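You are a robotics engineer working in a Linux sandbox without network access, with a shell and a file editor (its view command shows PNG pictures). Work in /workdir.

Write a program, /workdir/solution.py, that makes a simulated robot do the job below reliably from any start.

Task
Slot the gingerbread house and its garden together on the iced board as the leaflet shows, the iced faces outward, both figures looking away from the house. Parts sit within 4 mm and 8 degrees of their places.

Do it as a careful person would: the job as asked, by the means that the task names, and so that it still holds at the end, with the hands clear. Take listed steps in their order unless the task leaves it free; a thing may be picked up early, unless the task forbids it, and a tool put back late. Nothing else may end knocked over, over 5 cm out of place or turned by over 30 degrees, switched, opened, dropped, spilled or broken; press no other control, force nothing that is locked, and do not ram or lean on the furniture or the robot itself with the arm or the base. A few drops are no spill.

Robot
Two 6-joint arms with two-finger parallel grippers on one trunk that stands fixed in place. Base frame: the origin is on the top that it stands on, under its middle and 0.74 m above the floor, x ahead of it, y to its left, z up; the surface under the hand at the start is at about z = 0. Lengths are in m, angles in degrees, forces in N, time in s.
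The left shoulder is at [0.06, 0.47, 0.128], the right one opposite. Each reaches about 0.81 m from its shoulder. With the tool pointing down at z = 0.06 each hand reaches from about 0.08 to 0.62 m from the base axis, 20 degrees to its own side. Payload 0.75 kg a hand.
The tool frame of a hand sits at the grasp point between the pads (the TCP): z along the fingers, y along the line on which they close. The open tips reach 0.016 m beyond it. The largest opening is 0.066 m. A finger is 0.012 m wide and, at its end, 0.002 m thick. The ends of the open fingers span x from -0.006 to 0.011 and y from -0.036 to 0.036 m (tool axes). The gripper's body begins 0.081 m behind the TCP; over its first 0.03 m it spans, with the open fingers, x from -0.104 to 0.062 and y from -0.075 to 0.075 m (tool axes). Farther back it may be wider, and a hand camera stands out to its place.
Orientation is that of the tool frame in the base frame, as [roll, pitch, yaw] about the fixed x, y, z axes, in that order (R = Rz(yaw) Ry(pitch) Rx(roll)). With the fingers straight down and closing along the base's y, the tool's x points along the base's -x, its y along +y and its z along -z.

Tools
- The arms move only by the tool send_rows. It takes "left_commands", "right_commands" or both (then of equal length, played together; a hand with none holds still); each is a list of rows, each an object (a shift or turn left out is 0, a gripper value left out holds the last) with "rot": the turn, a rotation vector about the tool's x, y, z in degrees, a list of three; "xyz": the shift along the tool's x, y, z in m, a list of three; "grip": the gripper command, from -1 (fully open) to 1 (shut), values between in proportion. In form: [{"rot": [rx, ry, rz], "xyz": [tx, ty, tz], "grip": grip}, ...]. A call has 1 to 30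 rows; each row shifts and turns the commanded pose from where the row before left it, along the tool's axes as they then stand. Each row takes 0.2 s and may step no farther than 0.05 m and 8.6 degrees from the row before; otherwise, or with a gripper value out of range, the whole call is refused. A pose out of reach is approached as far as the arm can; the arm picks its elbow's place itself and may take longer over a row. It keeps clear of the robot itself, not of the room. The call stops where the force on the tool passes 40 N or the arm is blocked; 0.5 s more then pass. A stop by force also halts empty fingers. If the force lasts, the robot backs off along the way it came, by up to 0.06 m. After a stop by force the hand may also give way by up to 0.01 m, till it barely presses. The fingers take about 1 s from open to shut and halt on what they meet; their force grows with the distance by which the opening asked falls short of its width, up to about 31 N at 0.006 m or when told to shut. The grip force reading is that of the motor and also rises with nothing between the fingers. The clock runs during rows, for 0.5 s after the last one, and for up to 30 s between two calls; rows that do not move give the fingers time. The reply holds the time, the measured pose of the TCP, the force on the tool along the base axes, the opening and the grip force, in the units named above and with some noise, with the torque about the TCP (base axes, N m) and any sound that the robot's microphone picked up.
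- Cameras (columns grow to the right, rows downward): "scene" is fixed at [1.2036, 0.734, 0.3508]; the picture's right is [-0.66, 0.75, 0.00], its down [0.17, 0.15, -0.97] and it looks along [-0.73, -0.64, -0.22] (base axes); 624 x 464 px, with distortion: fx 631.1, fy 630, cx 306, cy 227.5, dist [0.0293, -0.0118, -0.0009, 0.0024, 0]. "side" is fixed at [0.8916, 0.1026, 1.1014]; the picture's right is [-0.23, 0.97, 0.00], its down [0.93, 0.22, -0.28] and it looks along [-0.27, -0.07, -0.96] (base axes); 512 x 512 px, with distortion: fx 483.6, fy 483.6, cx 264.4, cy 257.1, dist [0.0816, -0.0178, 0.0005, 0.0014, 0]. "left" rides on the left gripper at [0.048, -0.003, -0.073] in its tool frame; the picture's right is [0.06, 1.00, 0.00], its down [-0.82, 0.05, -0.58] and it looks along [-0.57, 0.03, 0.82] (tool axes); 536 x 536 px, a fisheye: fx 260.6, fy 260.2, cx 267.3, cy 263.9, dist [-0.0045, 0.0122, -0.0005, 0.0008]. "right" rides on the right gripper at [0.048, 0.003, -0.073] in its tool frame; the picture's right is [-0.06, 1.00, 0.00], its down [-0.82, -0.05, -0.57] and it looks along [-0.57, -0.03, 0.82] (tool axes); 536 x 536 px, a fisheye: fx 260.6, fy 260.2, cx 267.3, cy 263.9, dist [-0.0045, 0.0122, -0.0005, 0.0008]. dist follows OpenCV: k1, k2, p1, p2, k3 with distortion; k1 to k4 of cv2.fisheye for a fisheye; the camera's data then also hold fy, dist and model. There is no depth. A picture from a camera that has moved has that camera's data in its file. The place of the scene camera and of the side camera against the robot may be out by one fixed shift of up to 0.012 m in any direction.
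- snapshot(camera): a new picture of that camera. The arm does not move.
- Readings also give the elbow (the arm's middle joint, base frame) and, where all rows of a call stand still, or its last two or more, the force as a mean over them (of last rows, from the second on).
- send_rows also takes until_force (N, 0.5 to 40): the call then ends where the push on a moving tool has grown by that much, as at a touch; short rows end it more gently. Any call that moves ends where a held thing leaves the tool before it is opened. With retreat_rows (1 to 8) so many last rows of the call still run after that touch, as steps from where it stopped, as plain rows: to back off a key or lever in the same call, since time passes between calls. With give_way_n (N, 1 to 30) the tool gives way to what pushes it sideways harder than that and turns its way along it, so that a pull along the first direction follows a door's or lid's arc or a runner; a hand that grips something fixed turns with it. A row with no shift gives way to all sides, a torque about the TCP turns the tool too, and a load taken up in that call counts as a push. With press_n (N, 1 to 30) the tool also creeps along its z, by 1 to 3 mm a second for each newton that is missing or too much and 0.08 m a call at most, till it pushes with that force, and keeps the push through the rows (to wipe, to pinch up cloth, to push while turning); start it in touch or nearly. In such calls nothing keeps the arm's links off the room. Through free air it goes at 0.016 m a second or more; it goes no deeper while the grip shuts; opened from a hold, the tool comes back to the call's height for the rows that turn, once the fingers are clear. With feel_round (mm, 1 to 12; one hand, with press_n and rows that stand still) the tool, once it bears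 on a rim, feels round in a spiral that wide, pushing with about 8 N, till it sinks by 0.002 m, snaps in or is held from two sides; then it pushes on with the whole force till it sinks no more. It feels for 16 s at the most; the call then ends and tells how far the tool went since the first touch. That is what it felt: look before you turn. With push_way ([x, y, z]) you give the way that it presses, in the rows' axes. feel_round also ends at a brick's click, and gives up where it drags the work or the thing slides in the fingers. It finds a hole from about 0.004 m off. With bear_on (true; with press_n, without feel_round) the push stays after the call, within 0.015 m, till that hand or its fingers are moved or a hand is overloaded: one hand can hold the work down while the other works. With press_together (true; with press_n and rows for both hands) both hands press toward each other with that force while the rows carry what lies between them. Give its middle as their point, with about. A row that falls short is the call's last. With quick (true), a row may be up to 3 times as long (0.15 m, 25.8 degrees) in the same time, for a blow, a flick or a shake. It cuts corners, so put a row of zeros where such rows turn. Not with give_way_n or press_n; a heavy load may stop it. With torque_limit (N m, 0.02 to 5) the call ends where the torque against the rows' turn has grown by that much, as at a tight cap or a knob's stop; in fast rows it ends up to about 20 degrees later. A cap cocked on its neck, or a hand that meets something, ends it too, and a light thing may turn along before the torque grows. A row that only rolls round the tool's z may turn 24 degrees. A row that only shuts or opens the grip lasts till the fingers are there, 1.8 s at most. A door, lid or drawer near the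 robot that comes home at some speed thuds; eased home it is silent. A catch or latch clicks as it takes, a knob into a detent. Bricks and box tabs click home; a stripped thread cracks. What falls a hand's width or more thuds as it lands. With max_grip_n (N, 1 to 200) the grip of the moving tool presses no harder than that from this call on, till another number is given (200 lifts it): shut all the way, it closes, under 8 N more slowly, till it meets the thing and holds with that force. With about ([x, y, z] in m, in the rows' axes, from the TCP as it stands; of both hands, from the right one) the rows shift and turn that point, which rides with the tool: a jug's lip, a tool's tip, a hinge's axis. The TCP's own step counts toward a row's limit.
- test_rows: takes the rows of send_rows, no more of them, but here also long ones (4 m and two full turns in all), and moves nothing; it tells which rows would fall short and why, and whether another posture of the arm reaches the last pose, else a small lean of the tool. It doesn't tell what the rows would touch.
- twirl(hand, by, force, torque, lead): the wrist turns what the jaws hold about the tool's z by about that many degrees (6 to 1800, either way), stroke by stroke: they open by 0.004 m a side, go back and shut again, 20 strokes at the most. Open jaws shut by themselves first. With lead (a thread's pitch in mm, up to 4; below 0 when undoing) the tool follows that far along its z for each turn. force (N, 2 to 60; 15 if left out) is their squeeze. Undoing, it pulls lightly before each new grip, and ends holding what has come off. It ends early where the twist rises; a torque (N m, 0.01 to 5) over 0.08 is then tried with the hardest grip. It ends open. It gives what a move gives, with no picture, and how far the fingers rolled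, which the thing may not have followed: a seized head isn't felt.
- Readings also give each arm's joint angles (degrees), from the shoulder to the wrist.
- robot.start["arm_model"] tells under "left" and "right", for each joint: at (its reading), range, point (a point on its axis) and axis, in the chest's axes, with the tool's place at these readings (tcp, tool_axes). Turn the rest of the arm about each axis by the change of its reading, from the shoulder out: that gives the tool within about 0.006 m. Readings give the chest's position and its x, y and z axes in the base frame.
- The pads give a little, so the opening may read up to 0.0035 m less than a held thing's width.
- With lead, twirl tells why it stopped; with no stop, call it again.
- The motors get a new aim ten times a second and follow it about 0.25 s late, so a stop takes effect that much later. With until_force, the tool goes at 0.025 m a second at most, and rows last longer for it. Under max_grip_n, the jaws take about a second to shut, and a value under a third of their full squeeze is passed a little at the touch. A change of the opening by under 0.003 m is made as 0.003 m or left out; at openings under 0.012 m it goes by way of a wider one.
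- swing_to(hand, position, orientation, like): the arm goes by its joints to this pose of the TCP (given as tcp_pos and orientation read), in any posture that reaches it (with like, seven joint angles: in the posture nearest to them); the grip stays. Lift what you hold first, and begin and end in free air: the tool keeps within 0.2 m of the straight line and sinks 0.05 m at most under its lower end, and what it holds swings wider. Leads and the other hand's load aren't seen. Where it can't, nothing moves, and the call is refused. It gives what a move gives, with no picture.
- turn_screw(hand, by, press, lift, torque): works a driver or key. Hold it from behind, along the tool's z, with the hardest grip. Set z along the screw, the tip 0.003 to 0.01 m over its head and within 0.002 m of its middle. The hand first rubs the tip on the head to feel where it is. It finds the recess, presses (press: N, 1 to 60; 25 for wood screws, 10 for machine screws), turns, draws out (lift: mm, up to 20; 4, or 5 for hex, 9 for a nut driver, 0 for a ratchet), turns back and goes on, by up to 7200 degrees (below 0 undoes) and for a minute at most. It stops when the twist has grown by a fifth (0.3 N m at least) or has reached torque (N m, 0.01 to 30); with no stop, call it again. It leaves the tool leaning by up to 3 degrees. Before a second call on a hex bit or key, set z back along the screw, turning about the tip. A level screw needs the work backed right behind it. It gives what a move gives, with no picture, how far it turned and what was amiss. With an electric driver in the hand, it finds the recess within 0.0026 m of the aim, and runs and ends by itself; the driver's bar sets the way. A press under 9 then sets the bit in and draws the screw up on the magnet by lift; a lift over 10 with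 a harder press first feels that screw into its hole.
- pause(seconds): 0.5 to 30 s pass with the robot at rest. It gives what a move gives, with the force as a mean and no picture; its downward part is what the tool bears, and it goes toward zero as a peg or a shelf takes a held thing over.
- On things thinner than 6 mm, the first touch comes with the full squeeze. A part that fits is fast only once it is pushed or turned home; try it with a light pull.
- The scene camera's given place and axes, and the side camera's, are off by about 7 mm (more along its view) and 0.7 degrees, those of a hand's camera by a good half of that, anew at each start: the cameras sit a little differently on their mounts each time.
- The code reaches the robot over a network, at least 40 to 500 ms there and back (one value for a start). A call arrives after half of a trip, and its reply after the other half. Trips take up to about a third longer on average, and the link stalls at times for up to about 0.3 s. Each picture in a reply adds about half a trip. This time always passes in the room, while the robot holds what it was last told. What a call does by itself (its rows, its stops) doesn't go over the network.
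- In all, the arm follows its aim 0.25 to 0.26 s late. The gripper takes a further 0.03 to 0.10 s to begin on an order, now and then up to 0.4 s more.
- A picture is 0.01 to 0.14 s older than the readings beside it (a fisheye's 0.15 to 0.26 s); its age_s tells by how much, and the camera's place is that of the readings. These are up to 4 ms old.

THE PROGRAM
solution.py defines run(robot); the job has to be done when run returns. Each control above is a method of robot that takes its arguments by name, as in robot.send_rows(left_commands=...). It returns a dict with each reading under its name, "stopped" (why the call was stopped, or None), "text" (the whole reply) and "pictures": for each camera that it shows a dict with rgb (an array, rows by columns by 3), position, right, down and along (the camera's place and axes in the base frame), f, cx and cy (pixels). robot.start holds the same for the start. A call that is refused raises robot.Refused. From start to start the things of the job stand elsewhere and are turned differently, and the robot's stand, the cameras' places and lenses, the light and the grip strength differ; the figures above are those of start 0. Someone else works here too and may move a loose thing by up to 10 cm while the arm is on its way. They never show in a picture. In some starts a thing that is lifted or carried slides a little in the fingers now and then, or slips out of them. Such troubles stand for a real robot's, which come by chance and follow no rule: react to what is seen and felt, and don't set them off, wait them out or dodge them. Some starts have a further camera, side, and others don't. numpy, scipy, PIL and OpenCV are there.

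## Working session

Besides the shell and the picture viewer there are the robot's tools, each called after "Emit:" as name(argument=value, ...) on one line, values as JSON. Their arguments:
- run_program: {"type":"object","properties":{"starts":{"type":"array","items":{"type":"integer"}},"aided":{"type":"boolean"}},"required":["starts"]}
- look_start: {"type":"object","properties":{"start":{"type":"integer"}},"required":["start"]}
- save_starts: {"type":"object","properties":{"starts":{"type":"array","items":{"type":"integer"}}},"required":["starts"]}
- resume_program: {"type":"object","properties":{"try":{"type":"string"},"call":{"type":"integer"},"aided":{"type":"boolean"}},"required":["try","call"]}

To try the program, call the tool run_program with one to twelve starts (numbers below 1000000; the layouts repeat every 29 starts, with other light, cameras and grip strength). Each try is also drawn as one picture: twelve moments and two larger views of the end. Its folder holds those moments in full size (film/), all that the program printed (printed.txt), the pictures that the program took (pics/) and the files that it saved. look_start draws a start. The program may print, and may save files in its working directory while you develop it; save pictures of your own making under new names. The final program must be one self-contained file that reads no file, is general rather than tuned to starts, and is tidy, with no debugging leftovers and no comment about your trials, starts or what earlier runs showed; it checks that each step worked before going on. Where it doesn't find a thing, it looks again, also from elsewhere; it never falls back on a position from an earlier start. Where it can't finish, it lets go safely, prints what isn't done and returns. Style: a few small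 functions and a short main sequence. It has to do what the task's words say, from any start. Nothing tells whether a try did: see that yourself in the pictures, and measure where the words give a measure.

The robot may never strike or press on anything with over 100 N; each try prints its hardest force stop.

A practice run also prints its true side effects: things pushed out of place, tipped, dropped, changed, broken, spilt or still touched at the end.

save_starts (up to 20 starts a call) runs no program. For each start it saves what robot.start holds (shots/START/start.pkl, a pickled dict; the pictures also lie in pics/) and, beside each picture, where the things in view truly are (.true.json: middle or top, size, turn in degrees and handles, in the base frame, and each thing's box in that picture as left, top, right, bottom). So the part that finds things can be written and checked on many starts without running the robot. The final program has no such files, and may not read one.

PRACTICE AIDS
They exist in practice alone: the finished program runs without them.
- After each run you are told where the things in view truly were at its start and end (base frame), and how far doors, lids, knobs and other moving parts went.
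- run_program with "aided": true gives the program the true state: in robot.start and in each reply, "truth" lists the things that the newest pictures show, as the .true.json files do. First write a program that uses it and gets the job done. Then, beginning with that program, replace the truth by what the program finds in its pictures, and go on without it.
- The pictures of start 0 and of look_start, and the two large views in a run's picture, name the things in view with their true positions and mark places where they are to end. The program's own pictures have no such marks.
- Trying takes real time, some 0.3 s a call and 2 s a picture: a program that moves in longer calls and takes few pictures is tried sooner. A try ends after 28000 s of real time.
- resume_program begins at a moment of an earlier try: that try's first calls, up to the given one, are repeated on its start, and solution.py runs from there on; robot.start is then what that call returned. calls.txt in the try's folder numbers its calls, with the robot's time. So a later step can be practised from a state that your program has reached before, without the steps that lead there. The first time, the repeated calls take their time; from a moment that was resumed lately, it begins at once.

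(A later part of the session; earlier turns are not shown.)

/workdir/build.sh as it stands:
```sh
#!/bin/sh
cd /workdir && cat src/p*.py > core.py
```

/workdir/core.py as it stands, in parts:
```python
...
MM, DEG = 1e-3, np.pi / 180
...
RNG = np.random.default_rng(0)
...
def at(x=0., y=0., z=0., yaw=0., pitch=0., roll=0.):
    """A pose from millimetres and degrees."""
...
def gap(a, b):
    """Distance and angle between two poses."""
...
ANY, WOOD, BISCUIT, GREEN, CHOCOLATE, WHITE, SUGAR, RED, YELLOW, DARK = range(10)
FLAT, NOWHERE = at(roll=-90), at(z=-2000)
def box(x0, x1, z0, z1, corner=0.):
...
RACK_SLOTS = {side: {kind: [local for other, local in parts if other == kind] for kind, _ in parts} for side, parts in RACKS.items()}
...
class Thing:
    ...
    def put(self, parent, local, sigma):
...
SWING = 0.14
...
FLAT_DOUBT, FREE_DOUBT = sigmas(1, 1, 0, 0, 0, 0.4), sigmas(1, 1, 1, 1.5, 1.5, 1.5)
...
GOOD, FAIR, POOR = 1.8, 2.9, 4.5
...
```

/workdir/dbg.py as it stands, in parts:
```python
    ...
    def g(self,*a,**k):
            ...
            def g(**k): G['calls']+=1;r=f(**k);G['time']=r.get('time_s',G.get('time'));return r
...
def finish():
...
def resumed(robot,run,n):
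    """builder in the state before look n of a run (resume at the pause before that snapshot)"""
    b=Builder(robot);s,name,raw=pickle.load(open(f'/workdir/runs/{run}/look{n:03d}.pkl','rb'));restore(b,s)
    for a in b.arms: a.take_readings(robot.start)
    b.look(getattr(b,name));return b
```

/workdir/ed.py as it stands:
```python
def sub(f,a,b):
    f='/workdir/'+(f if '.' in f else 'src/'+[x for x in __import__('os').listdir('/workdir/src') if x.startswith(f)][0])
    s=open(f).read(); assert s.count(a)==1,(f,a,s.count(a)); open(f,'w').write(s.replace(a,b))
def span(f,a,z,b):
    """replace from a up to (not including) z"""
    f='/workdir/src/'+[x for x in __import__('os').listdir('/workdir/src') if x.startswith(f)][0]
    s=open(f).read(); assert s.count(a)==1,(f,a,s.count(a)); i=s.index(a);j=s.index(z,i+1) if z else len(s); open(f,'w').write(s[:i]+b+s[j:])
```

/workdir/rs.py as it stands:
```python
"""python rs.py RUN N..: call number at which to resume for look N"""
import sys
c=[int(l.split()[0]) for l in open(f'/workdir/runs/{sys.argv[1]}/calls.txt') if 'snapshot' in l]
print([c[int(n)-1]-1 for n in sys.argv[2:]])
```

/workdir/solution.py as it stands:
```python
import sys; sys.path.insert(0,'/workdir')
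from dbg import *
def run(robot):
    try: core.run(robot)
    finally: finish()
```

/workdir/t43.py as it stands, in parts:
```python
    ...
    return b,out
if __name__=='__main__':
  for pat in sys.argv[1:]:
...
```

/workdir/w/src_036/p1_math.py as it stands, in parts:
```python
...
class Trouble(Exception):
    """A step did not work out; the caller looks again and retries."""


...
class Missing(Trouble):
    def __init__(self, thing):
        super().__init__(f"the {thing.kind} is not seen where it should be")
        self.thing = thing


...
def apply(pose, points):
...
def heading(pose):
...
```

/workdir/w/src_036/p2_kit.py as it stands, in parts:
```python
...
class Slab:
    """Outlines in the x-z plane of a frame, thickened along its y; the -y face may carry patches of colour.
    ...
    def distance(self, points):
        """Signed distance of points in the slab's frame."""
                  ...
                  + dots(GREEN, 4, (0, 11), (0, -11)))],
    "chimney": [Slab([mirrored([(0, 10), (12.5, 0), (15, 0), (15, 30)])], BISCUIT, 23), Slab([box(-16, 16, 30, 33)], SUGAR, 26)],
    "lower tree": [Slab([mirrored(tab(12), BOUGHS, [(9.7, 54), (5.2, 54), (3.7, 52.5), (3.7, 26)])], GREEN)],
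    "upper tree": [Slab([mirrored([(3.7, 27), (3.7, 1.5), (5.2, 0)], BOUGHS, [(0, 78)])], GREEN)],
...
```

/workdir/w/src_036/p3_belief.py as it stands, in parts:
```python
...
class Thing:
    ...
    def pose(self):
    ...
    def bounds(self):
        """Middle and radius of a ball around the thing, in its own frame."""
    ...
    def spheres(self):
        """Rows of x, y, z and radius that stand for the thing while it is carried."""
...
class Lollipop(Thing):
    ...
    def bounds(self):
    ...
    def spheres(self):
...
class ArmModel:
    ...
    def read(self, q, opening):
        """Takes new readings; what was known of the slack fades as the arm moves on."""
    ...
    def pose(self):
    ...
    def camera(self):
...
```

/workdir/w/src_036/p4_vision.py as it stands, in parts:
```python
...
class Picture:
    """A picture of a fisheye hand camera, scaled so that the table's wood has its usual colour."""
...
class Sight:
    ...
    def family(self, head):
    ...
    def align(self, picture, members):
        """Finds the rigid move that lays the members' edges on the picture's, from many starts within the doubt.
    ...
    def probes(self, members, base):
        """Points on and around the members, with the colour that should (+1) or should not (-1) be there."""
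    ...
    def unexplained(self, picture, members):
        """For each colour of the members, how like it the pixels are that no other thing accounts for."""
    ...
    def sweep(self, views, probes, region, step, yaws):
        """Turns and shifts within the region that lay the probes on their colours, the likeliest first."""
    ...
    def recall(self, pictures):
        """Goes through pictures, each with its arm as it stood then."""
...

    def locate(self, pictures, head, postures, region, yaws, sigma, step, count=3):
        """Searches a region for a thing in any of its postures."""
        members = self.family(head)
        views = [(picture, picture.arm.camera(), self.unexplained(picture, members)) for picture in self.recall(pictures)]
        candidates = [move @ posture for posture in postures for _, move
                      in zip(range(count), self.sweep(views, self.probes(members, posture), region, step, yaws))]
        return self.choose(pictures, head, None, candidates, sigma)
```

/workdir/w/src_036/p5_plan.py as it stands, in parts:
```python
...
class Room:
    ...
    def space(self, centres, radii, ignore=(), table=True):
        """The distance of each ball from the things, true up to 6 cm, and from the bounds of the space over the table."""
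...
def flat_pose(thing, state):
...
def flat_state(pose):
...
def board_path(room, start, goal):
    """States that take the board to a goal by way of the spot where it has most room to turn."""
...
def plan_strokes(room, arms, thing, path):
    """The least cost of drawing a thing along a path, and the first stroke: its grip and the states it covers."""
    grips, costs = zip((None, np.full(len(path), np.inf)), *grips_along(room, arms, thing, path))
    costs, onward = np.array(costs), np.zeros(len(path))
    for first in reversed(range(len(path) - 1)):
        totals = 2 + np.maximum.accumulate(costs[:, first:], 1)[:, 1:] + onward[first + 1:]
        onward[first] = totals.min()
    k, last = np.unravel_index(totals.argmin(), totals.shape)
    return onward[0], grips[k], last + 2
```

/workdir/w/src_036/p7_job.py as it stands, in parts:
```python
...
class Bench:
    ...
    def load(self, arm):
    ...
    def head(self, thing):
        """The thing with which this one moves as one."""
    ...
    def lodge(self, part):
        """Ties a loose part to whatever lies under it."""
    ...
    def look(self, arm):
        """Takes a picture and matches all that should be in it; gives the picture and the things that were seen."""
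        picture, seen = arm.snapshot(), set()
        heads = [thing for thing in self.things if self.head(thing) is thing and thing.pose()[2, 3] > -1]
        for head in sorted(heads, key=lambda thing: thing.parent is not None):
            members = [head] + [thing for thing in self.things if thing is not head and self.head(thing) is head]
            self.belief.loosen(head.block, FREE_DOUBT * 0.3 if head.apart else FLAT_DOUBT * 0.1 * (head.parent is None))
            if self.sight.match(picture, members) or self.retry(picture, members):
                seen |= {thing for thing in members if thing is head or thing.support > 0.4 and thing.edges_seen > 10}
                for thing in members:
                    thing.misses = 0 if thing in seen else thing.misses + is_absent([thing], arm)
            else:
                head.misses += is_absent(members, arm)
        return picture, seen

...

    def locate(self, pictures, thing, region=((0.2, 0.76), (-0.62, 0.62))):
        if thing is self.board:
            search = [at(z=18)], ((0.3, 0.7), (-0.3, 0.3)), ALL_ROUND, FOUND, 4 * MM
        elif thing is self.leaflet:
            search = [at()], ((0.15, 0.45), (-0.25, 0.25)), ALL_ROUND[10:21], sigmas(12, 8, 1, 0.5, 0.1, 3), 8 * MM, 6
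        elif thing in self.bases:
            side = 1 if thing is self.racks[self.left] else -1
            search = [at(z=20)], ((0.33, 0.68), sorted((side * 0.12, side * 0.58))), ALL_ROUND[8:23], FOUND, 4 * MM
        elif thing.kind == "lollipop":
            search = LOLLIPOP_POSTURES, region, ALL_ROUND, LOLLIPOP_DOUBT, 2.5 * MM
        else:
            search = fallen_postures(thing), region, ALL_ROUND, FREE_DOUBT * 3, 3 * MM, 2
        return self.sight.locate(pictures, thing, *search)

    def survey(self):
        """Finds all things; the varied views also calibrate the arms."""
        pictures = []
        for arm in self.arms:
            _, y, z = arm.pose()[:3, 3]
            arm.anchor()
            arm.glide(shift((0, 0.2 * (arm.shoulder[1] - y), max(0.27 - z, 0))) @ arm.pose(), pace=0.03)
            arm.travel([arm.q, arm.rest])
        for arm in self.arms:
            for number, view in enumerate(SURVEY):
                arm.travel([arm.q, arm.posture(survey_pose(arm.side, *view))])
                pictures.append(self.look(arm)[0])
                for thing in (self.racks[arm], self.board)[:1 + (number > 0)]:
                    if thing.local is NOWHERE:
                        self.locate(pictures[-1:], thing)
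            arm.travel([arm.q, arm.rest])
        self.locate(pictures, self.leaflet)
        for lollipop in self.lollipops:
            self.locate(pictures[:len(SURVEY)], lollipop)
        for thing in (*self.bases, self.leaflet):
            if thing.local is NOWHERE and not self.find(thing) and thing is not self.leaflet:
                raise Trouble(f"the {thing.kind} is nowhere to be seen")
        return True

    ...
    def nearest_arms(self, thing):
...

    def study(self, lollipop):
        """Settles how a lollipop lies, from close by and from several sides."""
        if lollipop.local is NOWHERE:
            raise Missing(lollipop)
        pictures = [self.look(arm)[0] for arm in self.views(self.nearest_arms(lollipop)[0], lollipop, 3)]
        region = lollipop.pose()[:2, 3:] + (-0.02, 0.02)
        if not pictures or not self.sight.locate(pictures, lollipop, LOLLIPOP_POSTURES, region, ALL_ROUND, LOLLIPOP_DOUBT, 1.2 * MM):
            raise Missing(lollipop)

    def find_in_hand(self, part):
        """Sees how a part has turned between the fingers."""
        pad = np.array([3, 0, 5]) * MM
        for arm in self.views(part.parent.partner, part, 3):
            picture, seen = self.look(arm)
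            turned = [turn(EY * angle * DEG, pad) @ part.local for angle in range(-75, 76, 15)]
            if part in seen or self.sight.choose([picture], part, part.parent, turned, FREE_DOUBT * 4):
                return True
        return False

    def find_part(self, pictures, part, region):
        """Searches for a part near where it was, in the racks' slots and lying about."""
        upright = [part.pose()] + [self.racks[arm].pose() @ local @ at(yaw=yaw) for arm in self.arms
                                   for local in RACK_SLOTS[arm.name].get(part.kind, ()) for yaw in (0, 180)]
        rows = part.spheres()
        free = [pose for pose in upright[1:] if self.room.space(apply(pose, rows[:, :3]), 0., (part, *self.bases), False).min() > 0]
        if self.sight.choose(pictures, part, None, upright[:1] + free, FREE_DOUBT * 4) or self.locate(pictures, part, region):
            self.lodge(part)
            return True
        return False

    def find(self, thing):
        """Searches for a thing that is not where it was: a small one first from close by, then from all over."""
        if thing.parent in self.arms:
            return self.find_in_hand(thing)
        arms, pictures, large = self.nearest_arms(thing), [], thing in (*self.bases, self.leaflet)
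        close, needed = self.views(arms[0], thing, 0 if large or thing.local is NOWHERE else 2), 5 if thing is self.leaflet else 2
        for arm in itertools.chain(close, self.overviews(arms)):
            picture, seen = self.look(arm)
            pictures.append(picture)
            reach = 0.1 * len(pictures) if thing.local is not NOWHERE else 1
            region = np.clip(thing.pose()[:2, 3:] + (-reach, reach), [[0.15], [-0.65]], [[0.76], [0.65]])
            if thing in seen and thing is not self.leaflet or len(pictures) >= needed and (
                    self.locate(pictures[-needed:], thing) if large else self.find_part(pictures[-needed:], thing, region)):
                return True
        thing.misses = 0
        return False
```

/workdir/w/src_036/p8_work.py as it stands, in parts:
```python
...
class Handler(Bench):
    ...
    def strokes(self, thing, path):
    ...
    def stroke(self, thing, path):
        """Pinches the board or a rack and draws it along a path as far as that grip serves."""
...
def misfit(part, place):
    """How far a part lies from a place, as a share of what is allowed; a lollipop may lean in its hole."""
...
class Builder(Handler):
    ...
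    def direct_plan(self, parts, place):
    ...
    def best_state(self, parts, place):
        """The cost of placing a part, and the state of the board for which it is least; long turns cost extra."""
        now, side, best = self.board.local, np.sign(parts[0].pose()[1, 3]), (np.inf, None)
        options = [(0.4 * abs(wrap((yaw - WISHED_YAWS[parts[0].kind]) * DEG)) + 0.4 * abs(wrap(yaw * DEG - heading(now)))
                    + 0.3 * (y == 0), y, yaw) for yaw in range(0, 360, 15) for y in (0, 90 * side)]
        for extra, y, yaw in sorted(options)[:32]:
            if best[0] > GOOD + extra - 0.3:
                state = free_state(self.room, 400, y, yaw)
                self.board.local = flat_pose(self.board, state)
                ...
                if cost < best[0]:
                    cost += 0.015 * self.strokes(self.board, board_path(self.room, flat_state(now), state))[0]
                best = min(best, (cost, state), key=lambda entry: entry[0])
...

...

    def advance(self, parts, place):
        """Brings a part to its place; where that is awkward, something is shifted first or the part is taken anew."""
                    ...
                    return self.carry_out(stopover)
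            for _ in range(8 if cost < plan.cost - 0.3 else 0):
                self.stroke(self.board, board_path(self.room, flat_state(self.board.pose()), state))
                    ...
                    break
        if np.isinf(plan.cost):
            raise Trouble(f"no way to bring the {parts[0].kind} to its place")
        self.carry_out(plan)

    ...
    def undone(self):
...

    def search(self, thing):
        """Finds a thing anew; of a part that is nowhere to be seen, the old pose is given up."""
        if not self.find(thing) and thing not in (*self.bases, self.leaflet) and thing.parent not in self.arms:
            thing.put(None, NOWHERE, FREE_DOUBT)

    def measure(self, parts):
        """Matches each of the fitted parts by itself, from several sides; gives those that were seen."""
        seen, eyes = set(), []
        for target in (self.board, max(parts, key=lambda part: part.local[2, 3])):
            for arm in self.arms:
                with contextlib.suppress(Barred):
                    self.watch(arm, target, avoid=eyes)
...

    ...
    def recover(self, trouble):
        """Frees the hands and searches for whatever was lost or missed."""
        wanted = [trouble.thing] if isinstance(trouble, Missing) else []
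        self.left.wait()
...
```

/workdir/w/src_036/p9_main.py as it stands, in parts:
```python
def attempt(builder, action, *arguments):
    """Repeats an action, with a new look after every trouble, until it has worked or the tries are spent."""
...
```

View /workdir/w/show.png

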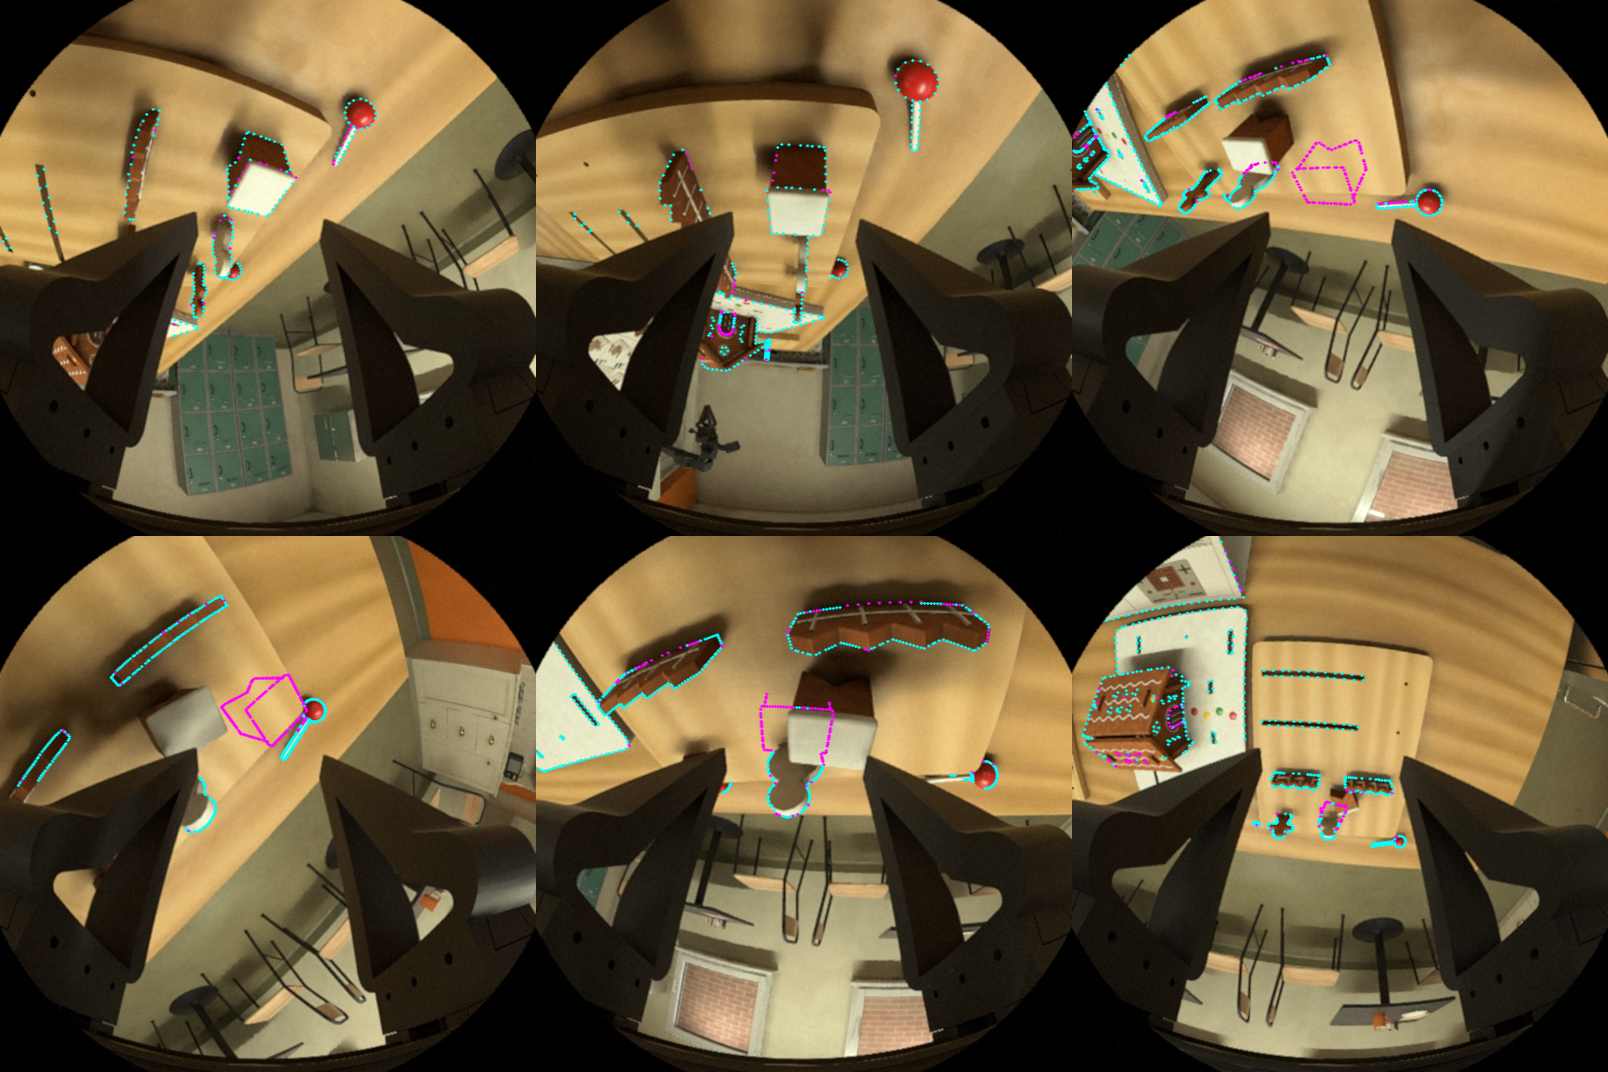

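```bash
cd /workdir && cat > t47.py <<'EOF'
"""chimney search on saved looks: t47.py RUN N N..."""
import glob;from show import *
import dbg;dbg.L=lambda *a:None
def pics(run,ns):
    b,_=load(run,ns[-1]);out=[]
    for n in ns:
        s,name,raw=pickle.load(open(f'{run}/look{n:03d}.pkl','rb'));a=getattr(b,name);i=b.arms.index(a)
        keep=a.q,a.opening;a.read(s['arms'][i][1],s['arms'][i][2]);out.append(Picture(a,raw));a.read(*keep)
    for p in b.sight.recall(out):
        p.arm.snapshot=lambda:p;b.look(p.arm)
    return b,out
def f(T): return '(%.0f,%.0f,%.0f y%.0f up%.1f)'%(*T[:3,3]*1e3,heading(T)/DEG%180,T[2,2])
if __name__=='__main__':
    run=glob.glob('/workdir/runs/'+sys.argv[1]+'*')[0];ns=list(map(int,sys.argv[2:]))
    for seed in range(4):
        b,P=pics(run,ns);c=[t for t in b.things if t.kind=='chimney'][0]
        core.RNG.bit_generator.state=np.random.default_rng(seed).bit_generator.state
        ch=b.sight.choose
        def choose(pictures,head,parent,cs,sigma,*a):
            if seed==0 and len(cs)>3:
                R=[]
                for T in cs:
                    head.put(parent,T,sigma);g=np.concatenate([b.sight.align(p,[head])[3] for p in b.sight.recall(pictures)]);R.append((g.sum()-1.2*(~g).sum(),f(T)+' %d/%d'%(g.sum(),len(g))))
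                print(len(cs),*[r[1] for r in sorted(R)[::-1][:6]],sep='\n   ')
            return ch(pictures,head,parent,cs,sigma,*a)
        b.sight.choose=choose;t0=time.time()
        ok=b.find_part(P,c,c.pose()[:2,3:]+(-.2,.2));print(ok,f(c.pose()),'%.0fs'%(time.time()-t0))
EOF
export OMP_NUM_THREADS=1 OPENBLAS_NUM_THREADS=1; python t47.py 036_start69 97 98 > w/a.txt & python t47.py 036_start69 108 109 > w/b.txt; wait; cat w/a.txt w/b.txt
```

```text
16
   (580,351,33 y168 up-1.0) 42/95
   (541,270,33 y66 up-1.0) 2/43
   (589,360,12 y0 up0.0) 41/129
   (564,336,12 y114 up0.0) 14/96
   (580,351,15 y0 up0.0) 48/179
   (559,345,0 y78 up1.0) 18/135
False (571,350,34 y162 up0.0) 3s
False (597,407,20 y93 up1.0) 2s
False (597,407,20 y93 up1.0) 2s
False (597,407,20 y93 up1.0) 2s
16
   (565,358,12 y102 up0.0) 109/126
   (559,340,34 y126 up0.0) 153/210
   (565,358,33 y144 up-1.0) 54/118
   (553,352,19 y114 up1.0) 123/265
   (490,220,33 y0 up-1.0) 29/95
   (571,355,0 y132 up1.0) 77/206
True (561,358,13 y106 up-0.0) 2s
True (566,355,11 y133 up-0.0) 2s
True (561,359,11 y115 up0.0) 2s
True (564,341,31 y122 up0.0) 2s
```

```bash
cd /workdir && python - <<'EOF'
from ed import *
sub('p2','''BISCUIT, 23), Slab([box(-16, 16, 30, 33)], SUGAR, 26)],''','''BISCUIT, 23),
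                Slab([box(-16, 16, -13, 13)], SUGAR, 3, frame=at(z=31.5) @ FLAT)],''')
span('p4','    def locate(self',None,'''    def may_rest(self, thing, pose):
        """Whether a flat part or the chimney could lie at a pose: on something, and inside nothing."""
        if thing.kind == "lollipop" or thing.bounds()[1] > 0.1:
            return True
        rows = thing.spheres()
        centres = apply(pose, rows[:, :3])
        gaps = [centres[:, 2]] + [other.distance(other.pose(), centres) for other in self.things if other is not thing]
        return abs(np.min(gaps - rows[:, 3])) < 6 * MM

    def locate(self, pictures, head, postures, region, yaws, sigma, step, count=3):
        """Searches a region for a thing in any of its postures."""
        members, candidates = self.family(head), []
        views = [(picture, picture.arm.camera(), self.unexplained(picture, members)) for picture in self.recall(pictures)]
        for posture in postures:
            moves = itertools.islice(self.sweep(views, self.probes(members, posture), region, step, yaws), 2 * count)
            candidates += [move @ posture for move in moves if self.may_rest(head, move @ posture)][:count]
        return bool(candidates) and self.choose(pictures, head, None, candidates, sigma)
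''')
sub('p7','FREE_DOUBT * 3, 3 * MM, 2','FREE_DOUBT * 4, 3 * MM, 10')
EOF
./build.sh; export OMP_NUM_THREADS=1 OPENBLAS_NUM_THREADS=1; python t47.py 036_start69 97 98 > w/a.txt & python t47.py 036_start69 108 109 > w/b.txt; wait; cat w/a.txt w/b.txt;  python t47.py 036_start69 107 108 109
```

```text
43
   (571,363,19 y78 up1.0) 252/277
   (568,369,19 y90 up1.0) 251/279
   (562,366,19 y60 up1.0) 195/279
   (568,363,19 y0 up1.0) 185/270
   (562,369,19 y162 up1.0) 147/286
   (568,363,19 y150 up1.0) 134/281
True (571,362,19 y80 up1.0) 6s
True (571,362,19 y80 up1.0) 4s
True (571,362,19 y80 up1.0) 4s
True (571,362,19 y80 up1.0) 4s
42
   (560,348,32 y132 up0.0) 209/235
   (548,353,34 y18 up0.0) 148/253
   (556,356,32 y96 up0.0) 133/239
   (580,341,31 y24 up0.0) 138/266
   (552,340,34 y96 up0.0) 124/241
   (547,346,52 y126 up-1.0) 97/193
True (546,346,30 y120 up-0.0) 5s
True (544,346,31 y120 up0.0) 4s
True (543,346,32 y120 up0.0) 4s
True (544,346,30 y120 up0.0) 4s
40
   (552,344,32 y120 up0.0) 381/421
   (550,352,32 y90 up0.0) 278/426
   (540,350,34 y30 up0.0) 251/401
   (560,365,32 y30 up0.0) 208/376
   (563,348,32 y150 up0.0) 202/376
   (550,340,34 y90 up0.0) 185/368
True (542,345,32 y120 up0.0) 8s
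True (542,345,32 y120 up0.0) 5s
True (542,346,32 y120 up0.0) 5s
True (542,346,32 y120 up0.0) 5s
```

```bash
cd /workdir && grep "AUDIT" runs/036_start62/log.txt; python - <<'EOF'
import pickle,numpy as np
from core import *
for n in range(262,289):
    s,name,raw=pickle.load(open(f'/workdir/runs/036_start62/look{n:03d}.pkl','rb'))
    i=[k for k,t in enumerate(s['things']) if t[0]=='door'][0]
    print(n,name[0],np.round(s['things'][i][2][:2,3]*1e3,1),end='; ')
EOF
echo; grep -A22 "STROKE board (498,84,206)" runs/036_start82/log.txt | cut -c1-150;  grep -A22 "STROKE board (480,84,225)" runs/036_start82/log.txt | cut -c1-150
```

```text
AUDIT roof 0.68 [2.6 1.2 0.1 | 0.3 -0.2 0.2] 
AUDIT roof 0.69 [-2.5 -0.3 -1.4 | 0.3 -0.1 -0.1] 
AUDIT chimney 2.77 [-0.9 6.4 -0.4 | -0.7 0.4 0.3] 
AUDIT window gable 0.52 [-0.3 1.5 0.3 | -0.6 -0.2 0.2] 
AUDIT lollipop 0.47 [-1.3 3.5 -0.6 | -5.2 -0.4 5.5] 
AUDIT lollipop 0.65 [-0.9 5.4 -0.4 | -7.9 -0.7 4.5] 
AUDIT chimney 0.69 [-0.3 -1.5 0.0 | 0.3 3.0 -0.1] 
AUDIT door 2.06 [-8.2 -0.3 -0.1 | 1.3 -0.3 -0.7] 
AUDIT lollipop 0.49 [-0.5 4.1 -0.2 | -5.6 -1.1 10.3] 
AUDIT lollipop 0.70 [-0.8 5.9 -0.2 | -7.9 -0.3 8.0] 
262 r [ -0.4 -12.3]; 263 l [ -0.4 -12.3]; 264 r [ -0.4 -12.3]; 265 l [ -0.4 -12.3]; 266 r [ -0.4 -12.3]; 267 l [ -0.4 -12.3]; 268 l [ -0.4 -12.3]; 269 r [ -0.4 -12.3]; 270 l [ -0.4 -12.3]; 271 r [ -0.7 -12.3]; 272 l [ -0.8 -12.4]; 273 r [ -0.3 -12.3]; 274 r [ -0.3 -12.4]; 275 r [ -0.3 -12.4]; 276 l [ -0.4 -12.4]; 277 r [ -0.3 -12.4]; 278 l [ -0.4 -12.4]; 279 r [ -0.3 -12.4]; 280 l [ -0.3 -12.4]; 281 r [ -0.3 -12.4]; 282 l [ -0.3 -12.4]; 283 r [ -0.4 -12.4]; 284 l [ -0.4 -12.4]; 285 r [ -0.4 -12.4]; 286 l [ -0.4 -12.4]; 287 l [ -0.4 -12.4]; 288 r [ -8.  -12.3]; 
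STROKE board (498,84,206) to [ 465.   90. -165.] n 6 call 1484
      at (498,84,206)
   look 270 l board:83/292 lrack:100/70 lollip:100/30
      at (496,85,206)
      at (496,85,206)
      at (496,85,206)
      at (496,85,206)
      at (496,85,206)
      at (496,85,206)
   grip board w 15.6 err [0.1 0.1 -1.0 | 0.0 0.1 -0.0] q [-27.1  43.4  61.1  -2.5  76.1 -54.2]
      at (496,85,206)
   look 271 l board:80/162 lrack:100/22
      at (499,83,205)
   look 272 l board:76/157 lrack:97/36
      at (499,83,204)
   look 273 l board:84/163 lrack:75/29
   release w 15.6
      at (499,83,204)
      at (499,83,204)
      at (499,83,204)
   look 274 l board:86/270 lrack:100/36
      at (499,82,203)
   stroke end (499,82,203)
STROKE board (480,84,225) to [ 465.   90. -165.] n 9 call 1455
      at (480,84,225)
      at (480,84,225)
      at (480,84,225)
   look 264 l board:93/77 leafle:91/120 lrack:100/53 lollip:100/64
      at (480,84,225)
      at (480,84,225)
      at (480,84,225)
      at (480,84,225)
   grip board w 15.6 err [0.5 -0.1 0.6 | -0.1 0.4 -0.1] q [-27.5  32.9  80.8  -9.8  69.1 109. ]
      at (480,84,225)
   look 265 l board:78/38 leafle:73/41 lrack:100/32 lollip:97/69
      at (486,84,220)
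   look 266 l board:80/30 leafle:100/28 lrack:100/33 lollip:91/81
      at (506,79,210)
   look 267 l board:89/28 leafle:100/42 lrack:96/33 lollip:91/90
      at (498,82,206)
   look 268 l board:72/40 leafle:100/20 lrack:100/30 lollip:94/76
   release w 15.6
      at (498,84,206)
      at (498,84,206)
      at (498,84,206)
   look 269 l board:92/54 leafle:92/42 lrack:100/62 lollip:95/67
```

```bash
cd /workdir && python show.py 036_start82 264 266 270 271 273 274 > /dev/null; python - <<'EOF'
import pickle,numpy as np
from dbg import *
for n in (15,200,264,270,274,300,340):
    s,name,raw=pickle.load(open(f'/workdir/runs/036_start82/look{n:03d}.pkl','rb'))
    print(n,name,[(k[:7],None if l is None else (*np.round(l[:2,3]*1e3).tolist(),round(heading(l)/DEG))) for k,p,l in s['things'][:4] if p is None])
EOF
```

```text
15 right [('board', (514.0, 56.0, 24)), ('leaflet', (291.0, 160.0, 91)), ('left ra', (551.0, 403.0, 96)), ('right r', (500.0, -262.0, 81))]
200 right [('board', (479.0, 29.0, 135)), ('leaflet', (293.0, 168.0, 92)), ('left ra', (578.0, 426.0, 95)), ('right r', (499.0, -263.0, 81))]
264 left [('board', (480.0, 84.0, -135)), ('leaflet', (290.0, 165.0, 91)), ('left ra', (515.0, 404.0, 96)), ('right r', (500.0, -263.0, 81))]
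270 left [('board', (498.0, 84.0, -154)), ('leaflet', (290.0, 164.0, 91)), ('left ra', (515.0, 404.0, 96)), ('right r', (500.0, -263.0, 81))]
274 left [('board', (499.0, 83.0, -156)), ('leaflet', (290.0, 164.0, 91)), ('left ra', (514.0, 404.0, 96)), ('right r', (500.0, -263.0, 81))]
300 left [('board', (486.0, 84.0, -162)), ('leaflet', (289.0, 164.0, 91)), ('left ra', (514.0, 404.0, 96)), ('right r', (500.0, -263.0, 81))]
340 right [('board', (468.0, 91.0, -153)), ('leaflet', (289.0, 164.0, 91)), ('left ra', (514.0, 404.0, 96)), ('right r', (499.0, -263.0, 81))]
```

View /workdir/w/show.png

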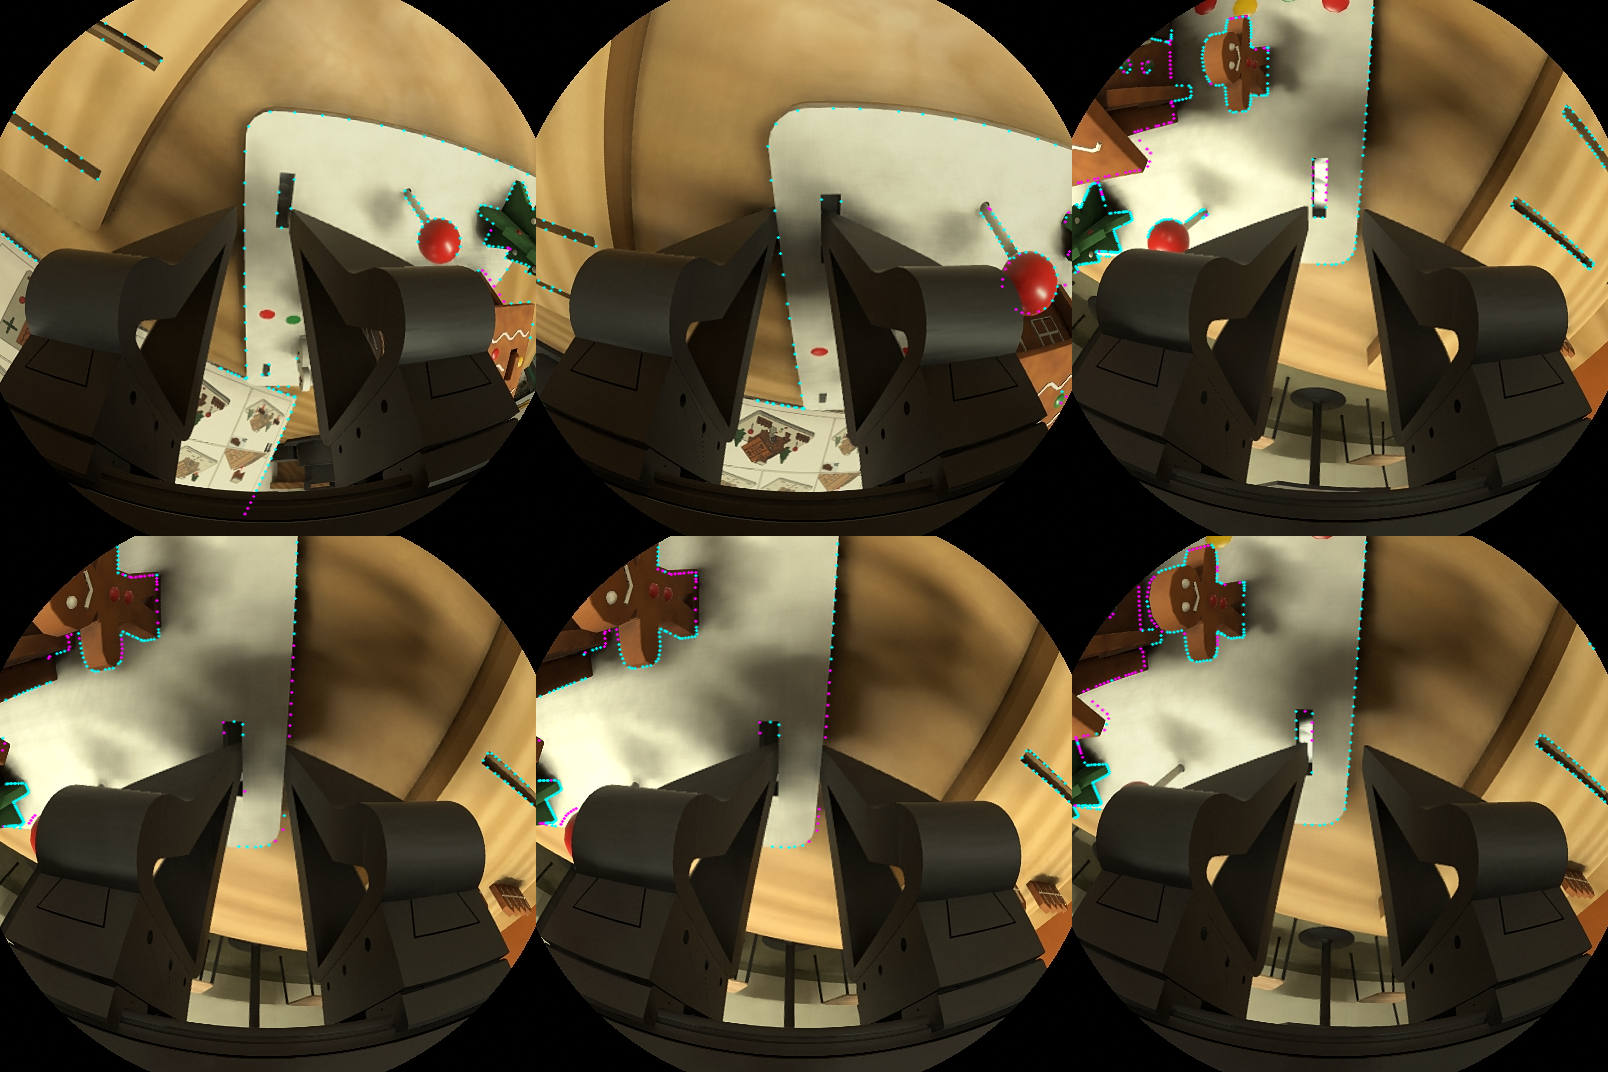

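```bash
cd /workdir && python - <<'EOF'
from ed import *
sub('p1','''    """A step did not work out; the caller looks again and retries."""
''','''    """A step did not work out; the caller looks again, above all for the thing concerned, and retries."""

    def __init__(self, text, thing=None):
        super().__init__(text)
        self.thing = thing
''')
sub('p1','''        super().__init__(f"the {thing.kind} is not seen where it should be")
        self.thing = thing
''','''        super().__init__(f"the {thing.kind} is not seen where it should be", thing)
''')
sub('p8','''[trouble.thing] if isinstance(trouble, Missing) else []''','''[trouble.thing] if trouble.thing else []''')
sub('p8','''raise Trouble(f"no way to bring the {parts[0].kind} to its place")''','''raise Trouble(f"no way to bring the {parts[0].kind} to its place", parts[RNG.integers(len(parts))])''')
# strokes
sub('p5','''        totals = 2 + np.maximum.accumulate(costs[:, first:], 1)[:, 1:] + onward[first + 1:]
''','''        marginal = np.isinf(costs[:, max(first - 1, 0), None])
        totals = 2 + 6 * marginal + np.maximum.accumulate(costs[:, first:], 1)[:, 1:] + onward[first + 1:]
''')
sub('p8','cost += 0.015 * self.strokes(','cost += 0.02 * self.strokes(')
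span('p8','''            for _ in range(8 if cost < plan.cost - 0.3 else 0):''','''        if np.isinf(plan.cost):''','''            if cost < plan.cost - 0.3:
                plan = self.shift_board(parts, place, state, cost)
''')
sub('p8','''    def advance(self, parts, place):''','''    def shift_board(self, parts, place, state, cost):
        """Strokes the board toward a state until the part can be placed about as easily as there; gives that plan."""
        left_over = np.inf
        for _ in range(8):
            self.stroke(self.board, board_path(self.room, flat_state(self.board.pose()), state))
            plan = self.direct_plan(parts, place)
            before, left_over = left_over, np.dot(gap(self.board.pose(), flat_pose(self.board, state)), (1, SWING))
            if left_over < (50 if plan.cost < cost + 0.3 else 15) * MM or left_over > before - 5 * MM and plan.cost < FAIR:
                break
        return plan

    def advance(self, parts, place):''')
# audit
sub('p8','''            for arm in self.arms:
                if part not in seen or misfit(part, self.board.pose() @ part.place) > 1:
                    seen = seen.union(*[self.look(arm)[1] for _ in self.views(arm, part, 1)])
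''','''            for arm in self.arms:
                if misfit(part, self.board.pose() @ part.place) > 1 and not part.wobbly:
                    part.put(self.board, part.place, FREE_DOUBT * 1.5)
                    part.misses, seen = 1, seen - {part}
                if part not in seen or misfit(part, self.board.pose() @ part.place) > 1:
                    seen = seen.union(*[self.look(arm)[1] for _ in self.views(arm, part, 1 + part.misses)])
''')
# search
sub('p4','''    def locate(self, pictures, head, postures, region, yaws, sigma, step, count=3):
        """Searches a region for a thing in any of its postures."""
        members, candidates = self.family(head), []
''','''    def locate(self, pictures, head, postures, region, yaws, sigma, step, count=3, likely=()):
        """Searches a region for a thing in any of its postures, and tries some likely poses besides."""
        members, candidates = self.family(head), list(likely)
''')
span('p7','    def locate(self, pictures, thing','        if thing is self.board:','''    def likely_poses(self, part):
        """Where a part was, and the free slots of the racks in which it could stand."""
        slots = [self.racks[arm].pose() @ local @ at(yaw=yaw) for arm in self.arms
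                 for local in RACK_SLOTS[arm.name].get(part.kind, ()) for yaw in (0, 180)]
        return [part.pose()] + [pose for pose in slots
                                if self.room.space(apply(pose, part.spheres()[:, :3]), 0., (part, *self.bases), False).min() > 0]

    def locate(self, pictures, thing, region=((0.2, 0.76), (-0.62, 0.62)), step=2.5 * MM):
''')
sub('p7','''LOLLIPOP_DOUBT, 2.5 * MM
''','''LOLLIPOP_DOUBT, step, 3, self.likely_poses(thing)
''')
sub('p7','FREE_DOUBT * 4, 3 * MM, 10','FREE_DOUBT * 4, step, 10, self.likely_poses(thing)')
span('p7','    def study(self, lollipop):','    def find_in_hand','''    def study(self, part):
        """Settles how a loose part lies, from close by and from several sides."""
        if part.local is NOWHERE:
            raise Missing(part)
        pictures = [self.look(arm)[0] for arm in self.views(self.nearest_arms(part)[0], part, 3)]
        if not pictures or not self.locate(pictures, part, part.pose()[:2, 3:] + (-0.02, 0.02), 1.2 * MM):
            raise Missing(part)

''')
span('p7','    def find_part(','    def find(self','')
span('p7','''            if thing in seen and thing is not self.leaflet or''','''        thing.misses = 0
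        return False''','''            if thing in seen and thing is not self.leaflet:
                return True
            if len(pictures) >= needed and self.locate(pictures[-needed:], thing, region):
                if not large:
                    self.lodge(thing)
                return True
''')
span('p8','    def search(self, thing):','    def measure','''    def search(self, thing):
        """Finds a thing anew; of a part that is nowhere to be seen, the old pose is given up."""
        loose = thing not in (*self.bases, self.leaflet) and thing.parent not in self.arms
        if not self.find(thing) and loose:
            thing.put(None, NOWHERE, FREE_DOUBT)
        elif loose and thing.kind != "lollipop":
            with contextlib.suppress(Missing):
                self.study(thing)
                self.lodge(thing)

''')
EOF
./build.sh; sed -i 's/b.find_part(P,c,/b.locate(P,c,/' t47.py; export OMP_NUM_THREADS=1 OPENBLAS_NUM_THREADS=1; python t47.py 036_start69 97 98 > w/a.txt & python t47.py 036_start69 108 109 > w/b.txt; wait; tail -n4 w/a.txt w/b.txt; python rs.py 036_start69 97; cat sol_res.py
```

```text
==> w/a.txt <==
True (571,362,19 y80 up1.0) 6s
True (571,362,19 y80 up1.0) 4s
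True (571,362,19 y80 up1.0) 4s
True (571,362,19 y80 up1.0) 4s

==> w/b.txt <==
True (544,346,31 y120 up0.0) 6s
True (543,346,32 y120 up-0.0) 4s
True (543,346,32 y120 up-0.0) 4s
True (543,346,32 y120 up0.0) 4s
[536]
import sys; sys.path.insert(0,'/workdir')
from dbg import *
def run(robot):
    b=resumed(robot,'025_start3',120)
    try:
        for kind,place in STEPS[12:]:
            if not build(b,kind,place): break
        for a in b.arms: b.retire(a)
    finally: finish()
```

```bash
cd /workdir && cat > sol_res.py <<'EOF'
import sys; sys.path.insert(0,'/workdir')
from dbg import *
RUN,N,COUNT='036_start69',97,1
def run(robot):
    b=resumed(robot,RUN,N)
    try:
        for step in b.undone()[:COUNT]:
            if not attempt(b,b.fill,*step): break
        attempt(b,b.audit);attempt(b,b.finish)
    finally: finish()
EOF
cp sol_res.py solution.py; python rs.py 036_start69 107; ls runs/036_start69 | grep -v look | head
```

```text
[597]
calls.txt
end.pkl
film
film.png
log.txt
pics
printed.txt
solution.py
```

Emit:
resume_program(try="036_start69", call=536)

```text
start 69: the program ran to its end; ended at 1164 s after 103 calls; force stops 0; side effects: none; picture: runs/037_start69/film.png
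truly, at the start (base frame, m): iced house board middle [0.508, 0.02, 0.009], turned -133.0 degrees; chocolate door middle [0.618, -0.242, 0.035], turned 86.0 degrees; door gable middle [0.445, -0.339, 0.058], turned 86.0 degrees; window gable middle [0.39, -0.335, 0.058], turned 86.0 degrees; gingerbread man middle [0.61, 0.265, 0.04], turned 93.0 degrees; sugar snowman middle [0.606, 0.335, 0.038], turned 93.0 degrees; gingerbread wall middle [0.5, -0.344, 0.043], turned 86.0 degrees; lower tree half middle [0.508, -0.229, 0.042], turned 86.0 degrees; upper tree half middle [0.454, -0.225, 0.047], turned 86.0 degrees; gingerbread fence middle [0.539, 0.282, 0.031], turned 93.0 degrees; gingerbread wall middle [0.555, -0.348, 0.043], turned 86.0 degrees; lower tree half middle [0.563, -0.233, 0.042], turned 86.0 degrees; upper tree half middle [0.399, -0.221, 0.047], turned 86.0 degrees; gingerbread fence middle [0.534, 0.382, 0.031], turned 93.0 degrees; gingerbread roof middle [0.463, 0.293, 0.05], turned 93.0 degrees; red lollipop middle [0.651, 0.443, 0.007], turned -120.0 degrees
truly, at the end (base frame, m): iced house board middle [0.495, 0.045, 0.009], turned 153.0 degrees; chocolate door middle [0.501, 0.057, 0.033], turned -27.0 degrees; door gable middle [0.501, 0.057, 0.068], turned 153.0 degrees; window gable middle [0.463, -0.017, 0.068], turned -27.0 degrees; gingerbread man middle [0.61, 0.265, 0.04], turned 93.0 degrees; sugar snowman middle [0.606, 0.335, 0.038], turned 93.0 degrees; gingerbread wall middle [0.519, 0.0, 0.041], turned 63.0 degrees; lower tree half middle [0.508, -0.229, 0.042], turned 86.0 degrees; upper tree half middle [0.453, -0.225, 0.047], turned 86.0 degrees; gingerbread fence middle [0.539, 0.282, 0.031], turned 93.0 degrees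; gingerbread wall middle [0.444, 0.039, 0.041], turned -117.0 degrees; lower tree half middle [0.562, -0.233, 0.042], turned 86.0 degrees; upper tree half middle [0.398, -0.221, 0.047], turned 86.0 degrees; gingerbread fence middle [0.534, 0.382, 0.031], turned 93.0 degrees; gingerbread roof middle [0.514, 0.004, 0.091], turned 62.0 degrees; red lollipop middle [0.651, 0.443, 0.007], turned -120.0 degrees
! ch A0.52 | calls 103 looks 21 real 688 cpu 30
```

```bash
cd /workdir && sed -i "s/'036_start69',97,1/'036_start69',107,1/" sol_res.py && cp sol_res.py solution.py
```

```text
(no output)
```

Emit:
resume_program(try="036_start69", call=597)

```text
start 69: the program ran to its end; ended at 1271 s after 86 calls; force stops 0; side effects: none; picture: runs/038_start69/film.png
truly, at the start (base frame, m): iced house board middle [0.508, 0.02, 0.009], turned -133.0 degrees; chocolate door middle [0.618, -0.242, 0.035], turned 86.0 degrees; door gable middle [0.445, -0.339, 0.058], turned 86.0 degrees; window gable middle [0.39, -0.335, 0.058], turned 86.0 degrees; gingerbread man middle [0.61, 0.265, 0.04], turned 93.0 degrees; sugar snowman middle [0.606, 0.335, 0.038], turned 93.0 degrees; gingerbread wall middle [0.5, -0.344, 0.043], turned 86.0 degrees; lower tree half middle [0.508, -0.229, 0.042], turned 86.0 degrees; upper tree half middle [0.454, -0.225, 0.047], turned 86.0 degrees; gingerbread fence middle [0.539, 0.282, 0.031], turned 93.0 degrees; gingerbread wall middle [0.555, -0.348, 0.043], turned 86.0 degrees; lower tree half middle [0.563, -0.233, 0.042], turned 86.0 degrees; upper tree half middle [0.399, -0.221, 0.047], turned 86.0 degrees; gingerbread fence middle [0.534, 0.382, 0.031], turned 93.0 degrees; gingerbread roof middle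 [0.463, 0.293, 0.05], turned 93.0 degrees; red lollipop middle [0.651, 0.443, 0.007], turned -120.0 degrees
truly, at the end (base frame, m): iced house board middle [0.458, 0.094, 0.009], turned -178.0 degrees; chocolate door middle [0.457, 0.107, 0.033], turned 2.0 degrees; door gable middle [0.457, 0.107, 0.068], turned -178.0 degrees; window gable middle [0.46, 0.023, 0.068], turned 2.0 degrees; gingerbread man middle [0.608, 0.265, 0.04], turned 93.0 degrees; sugar snowman middle [0.604, 0.335, 0.038], turned 93.0 degrees; gingerbread wall middle [0.501, 0.066, 0.041], turned 92.0 degrees; lower tree half middle [0.508, -0.229, 0.042], turned 86.0 degrees; upper tree half middle [0.453, -0.225, 0.047], turned 86.0 degrees; gingerbread fence middle [0.537, 0.282, 0.031], turned 93.0 degrees; gingerbread wall middle [0.417, 0.064, 0.041], turned -88.0 degrees; lower tree half middle [0.562, -0.233, 0.042], turned 86.0 degrees; upper tree half middle [0.398, -0.221, 0.047], turned 86.0 degrees; gingerbread fence middle [0.531, 0.381, 0.031], turned 92.0 degrees; gingerbread roof middle [0.494, 0.065, 0.091], turned 92.0 degrees; red lollipop middle [0.651, 0.443, 0.007], turned -120.0 degrees
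! ch A0.63 | calls 86 looks 19 real 224 cpu 40
```

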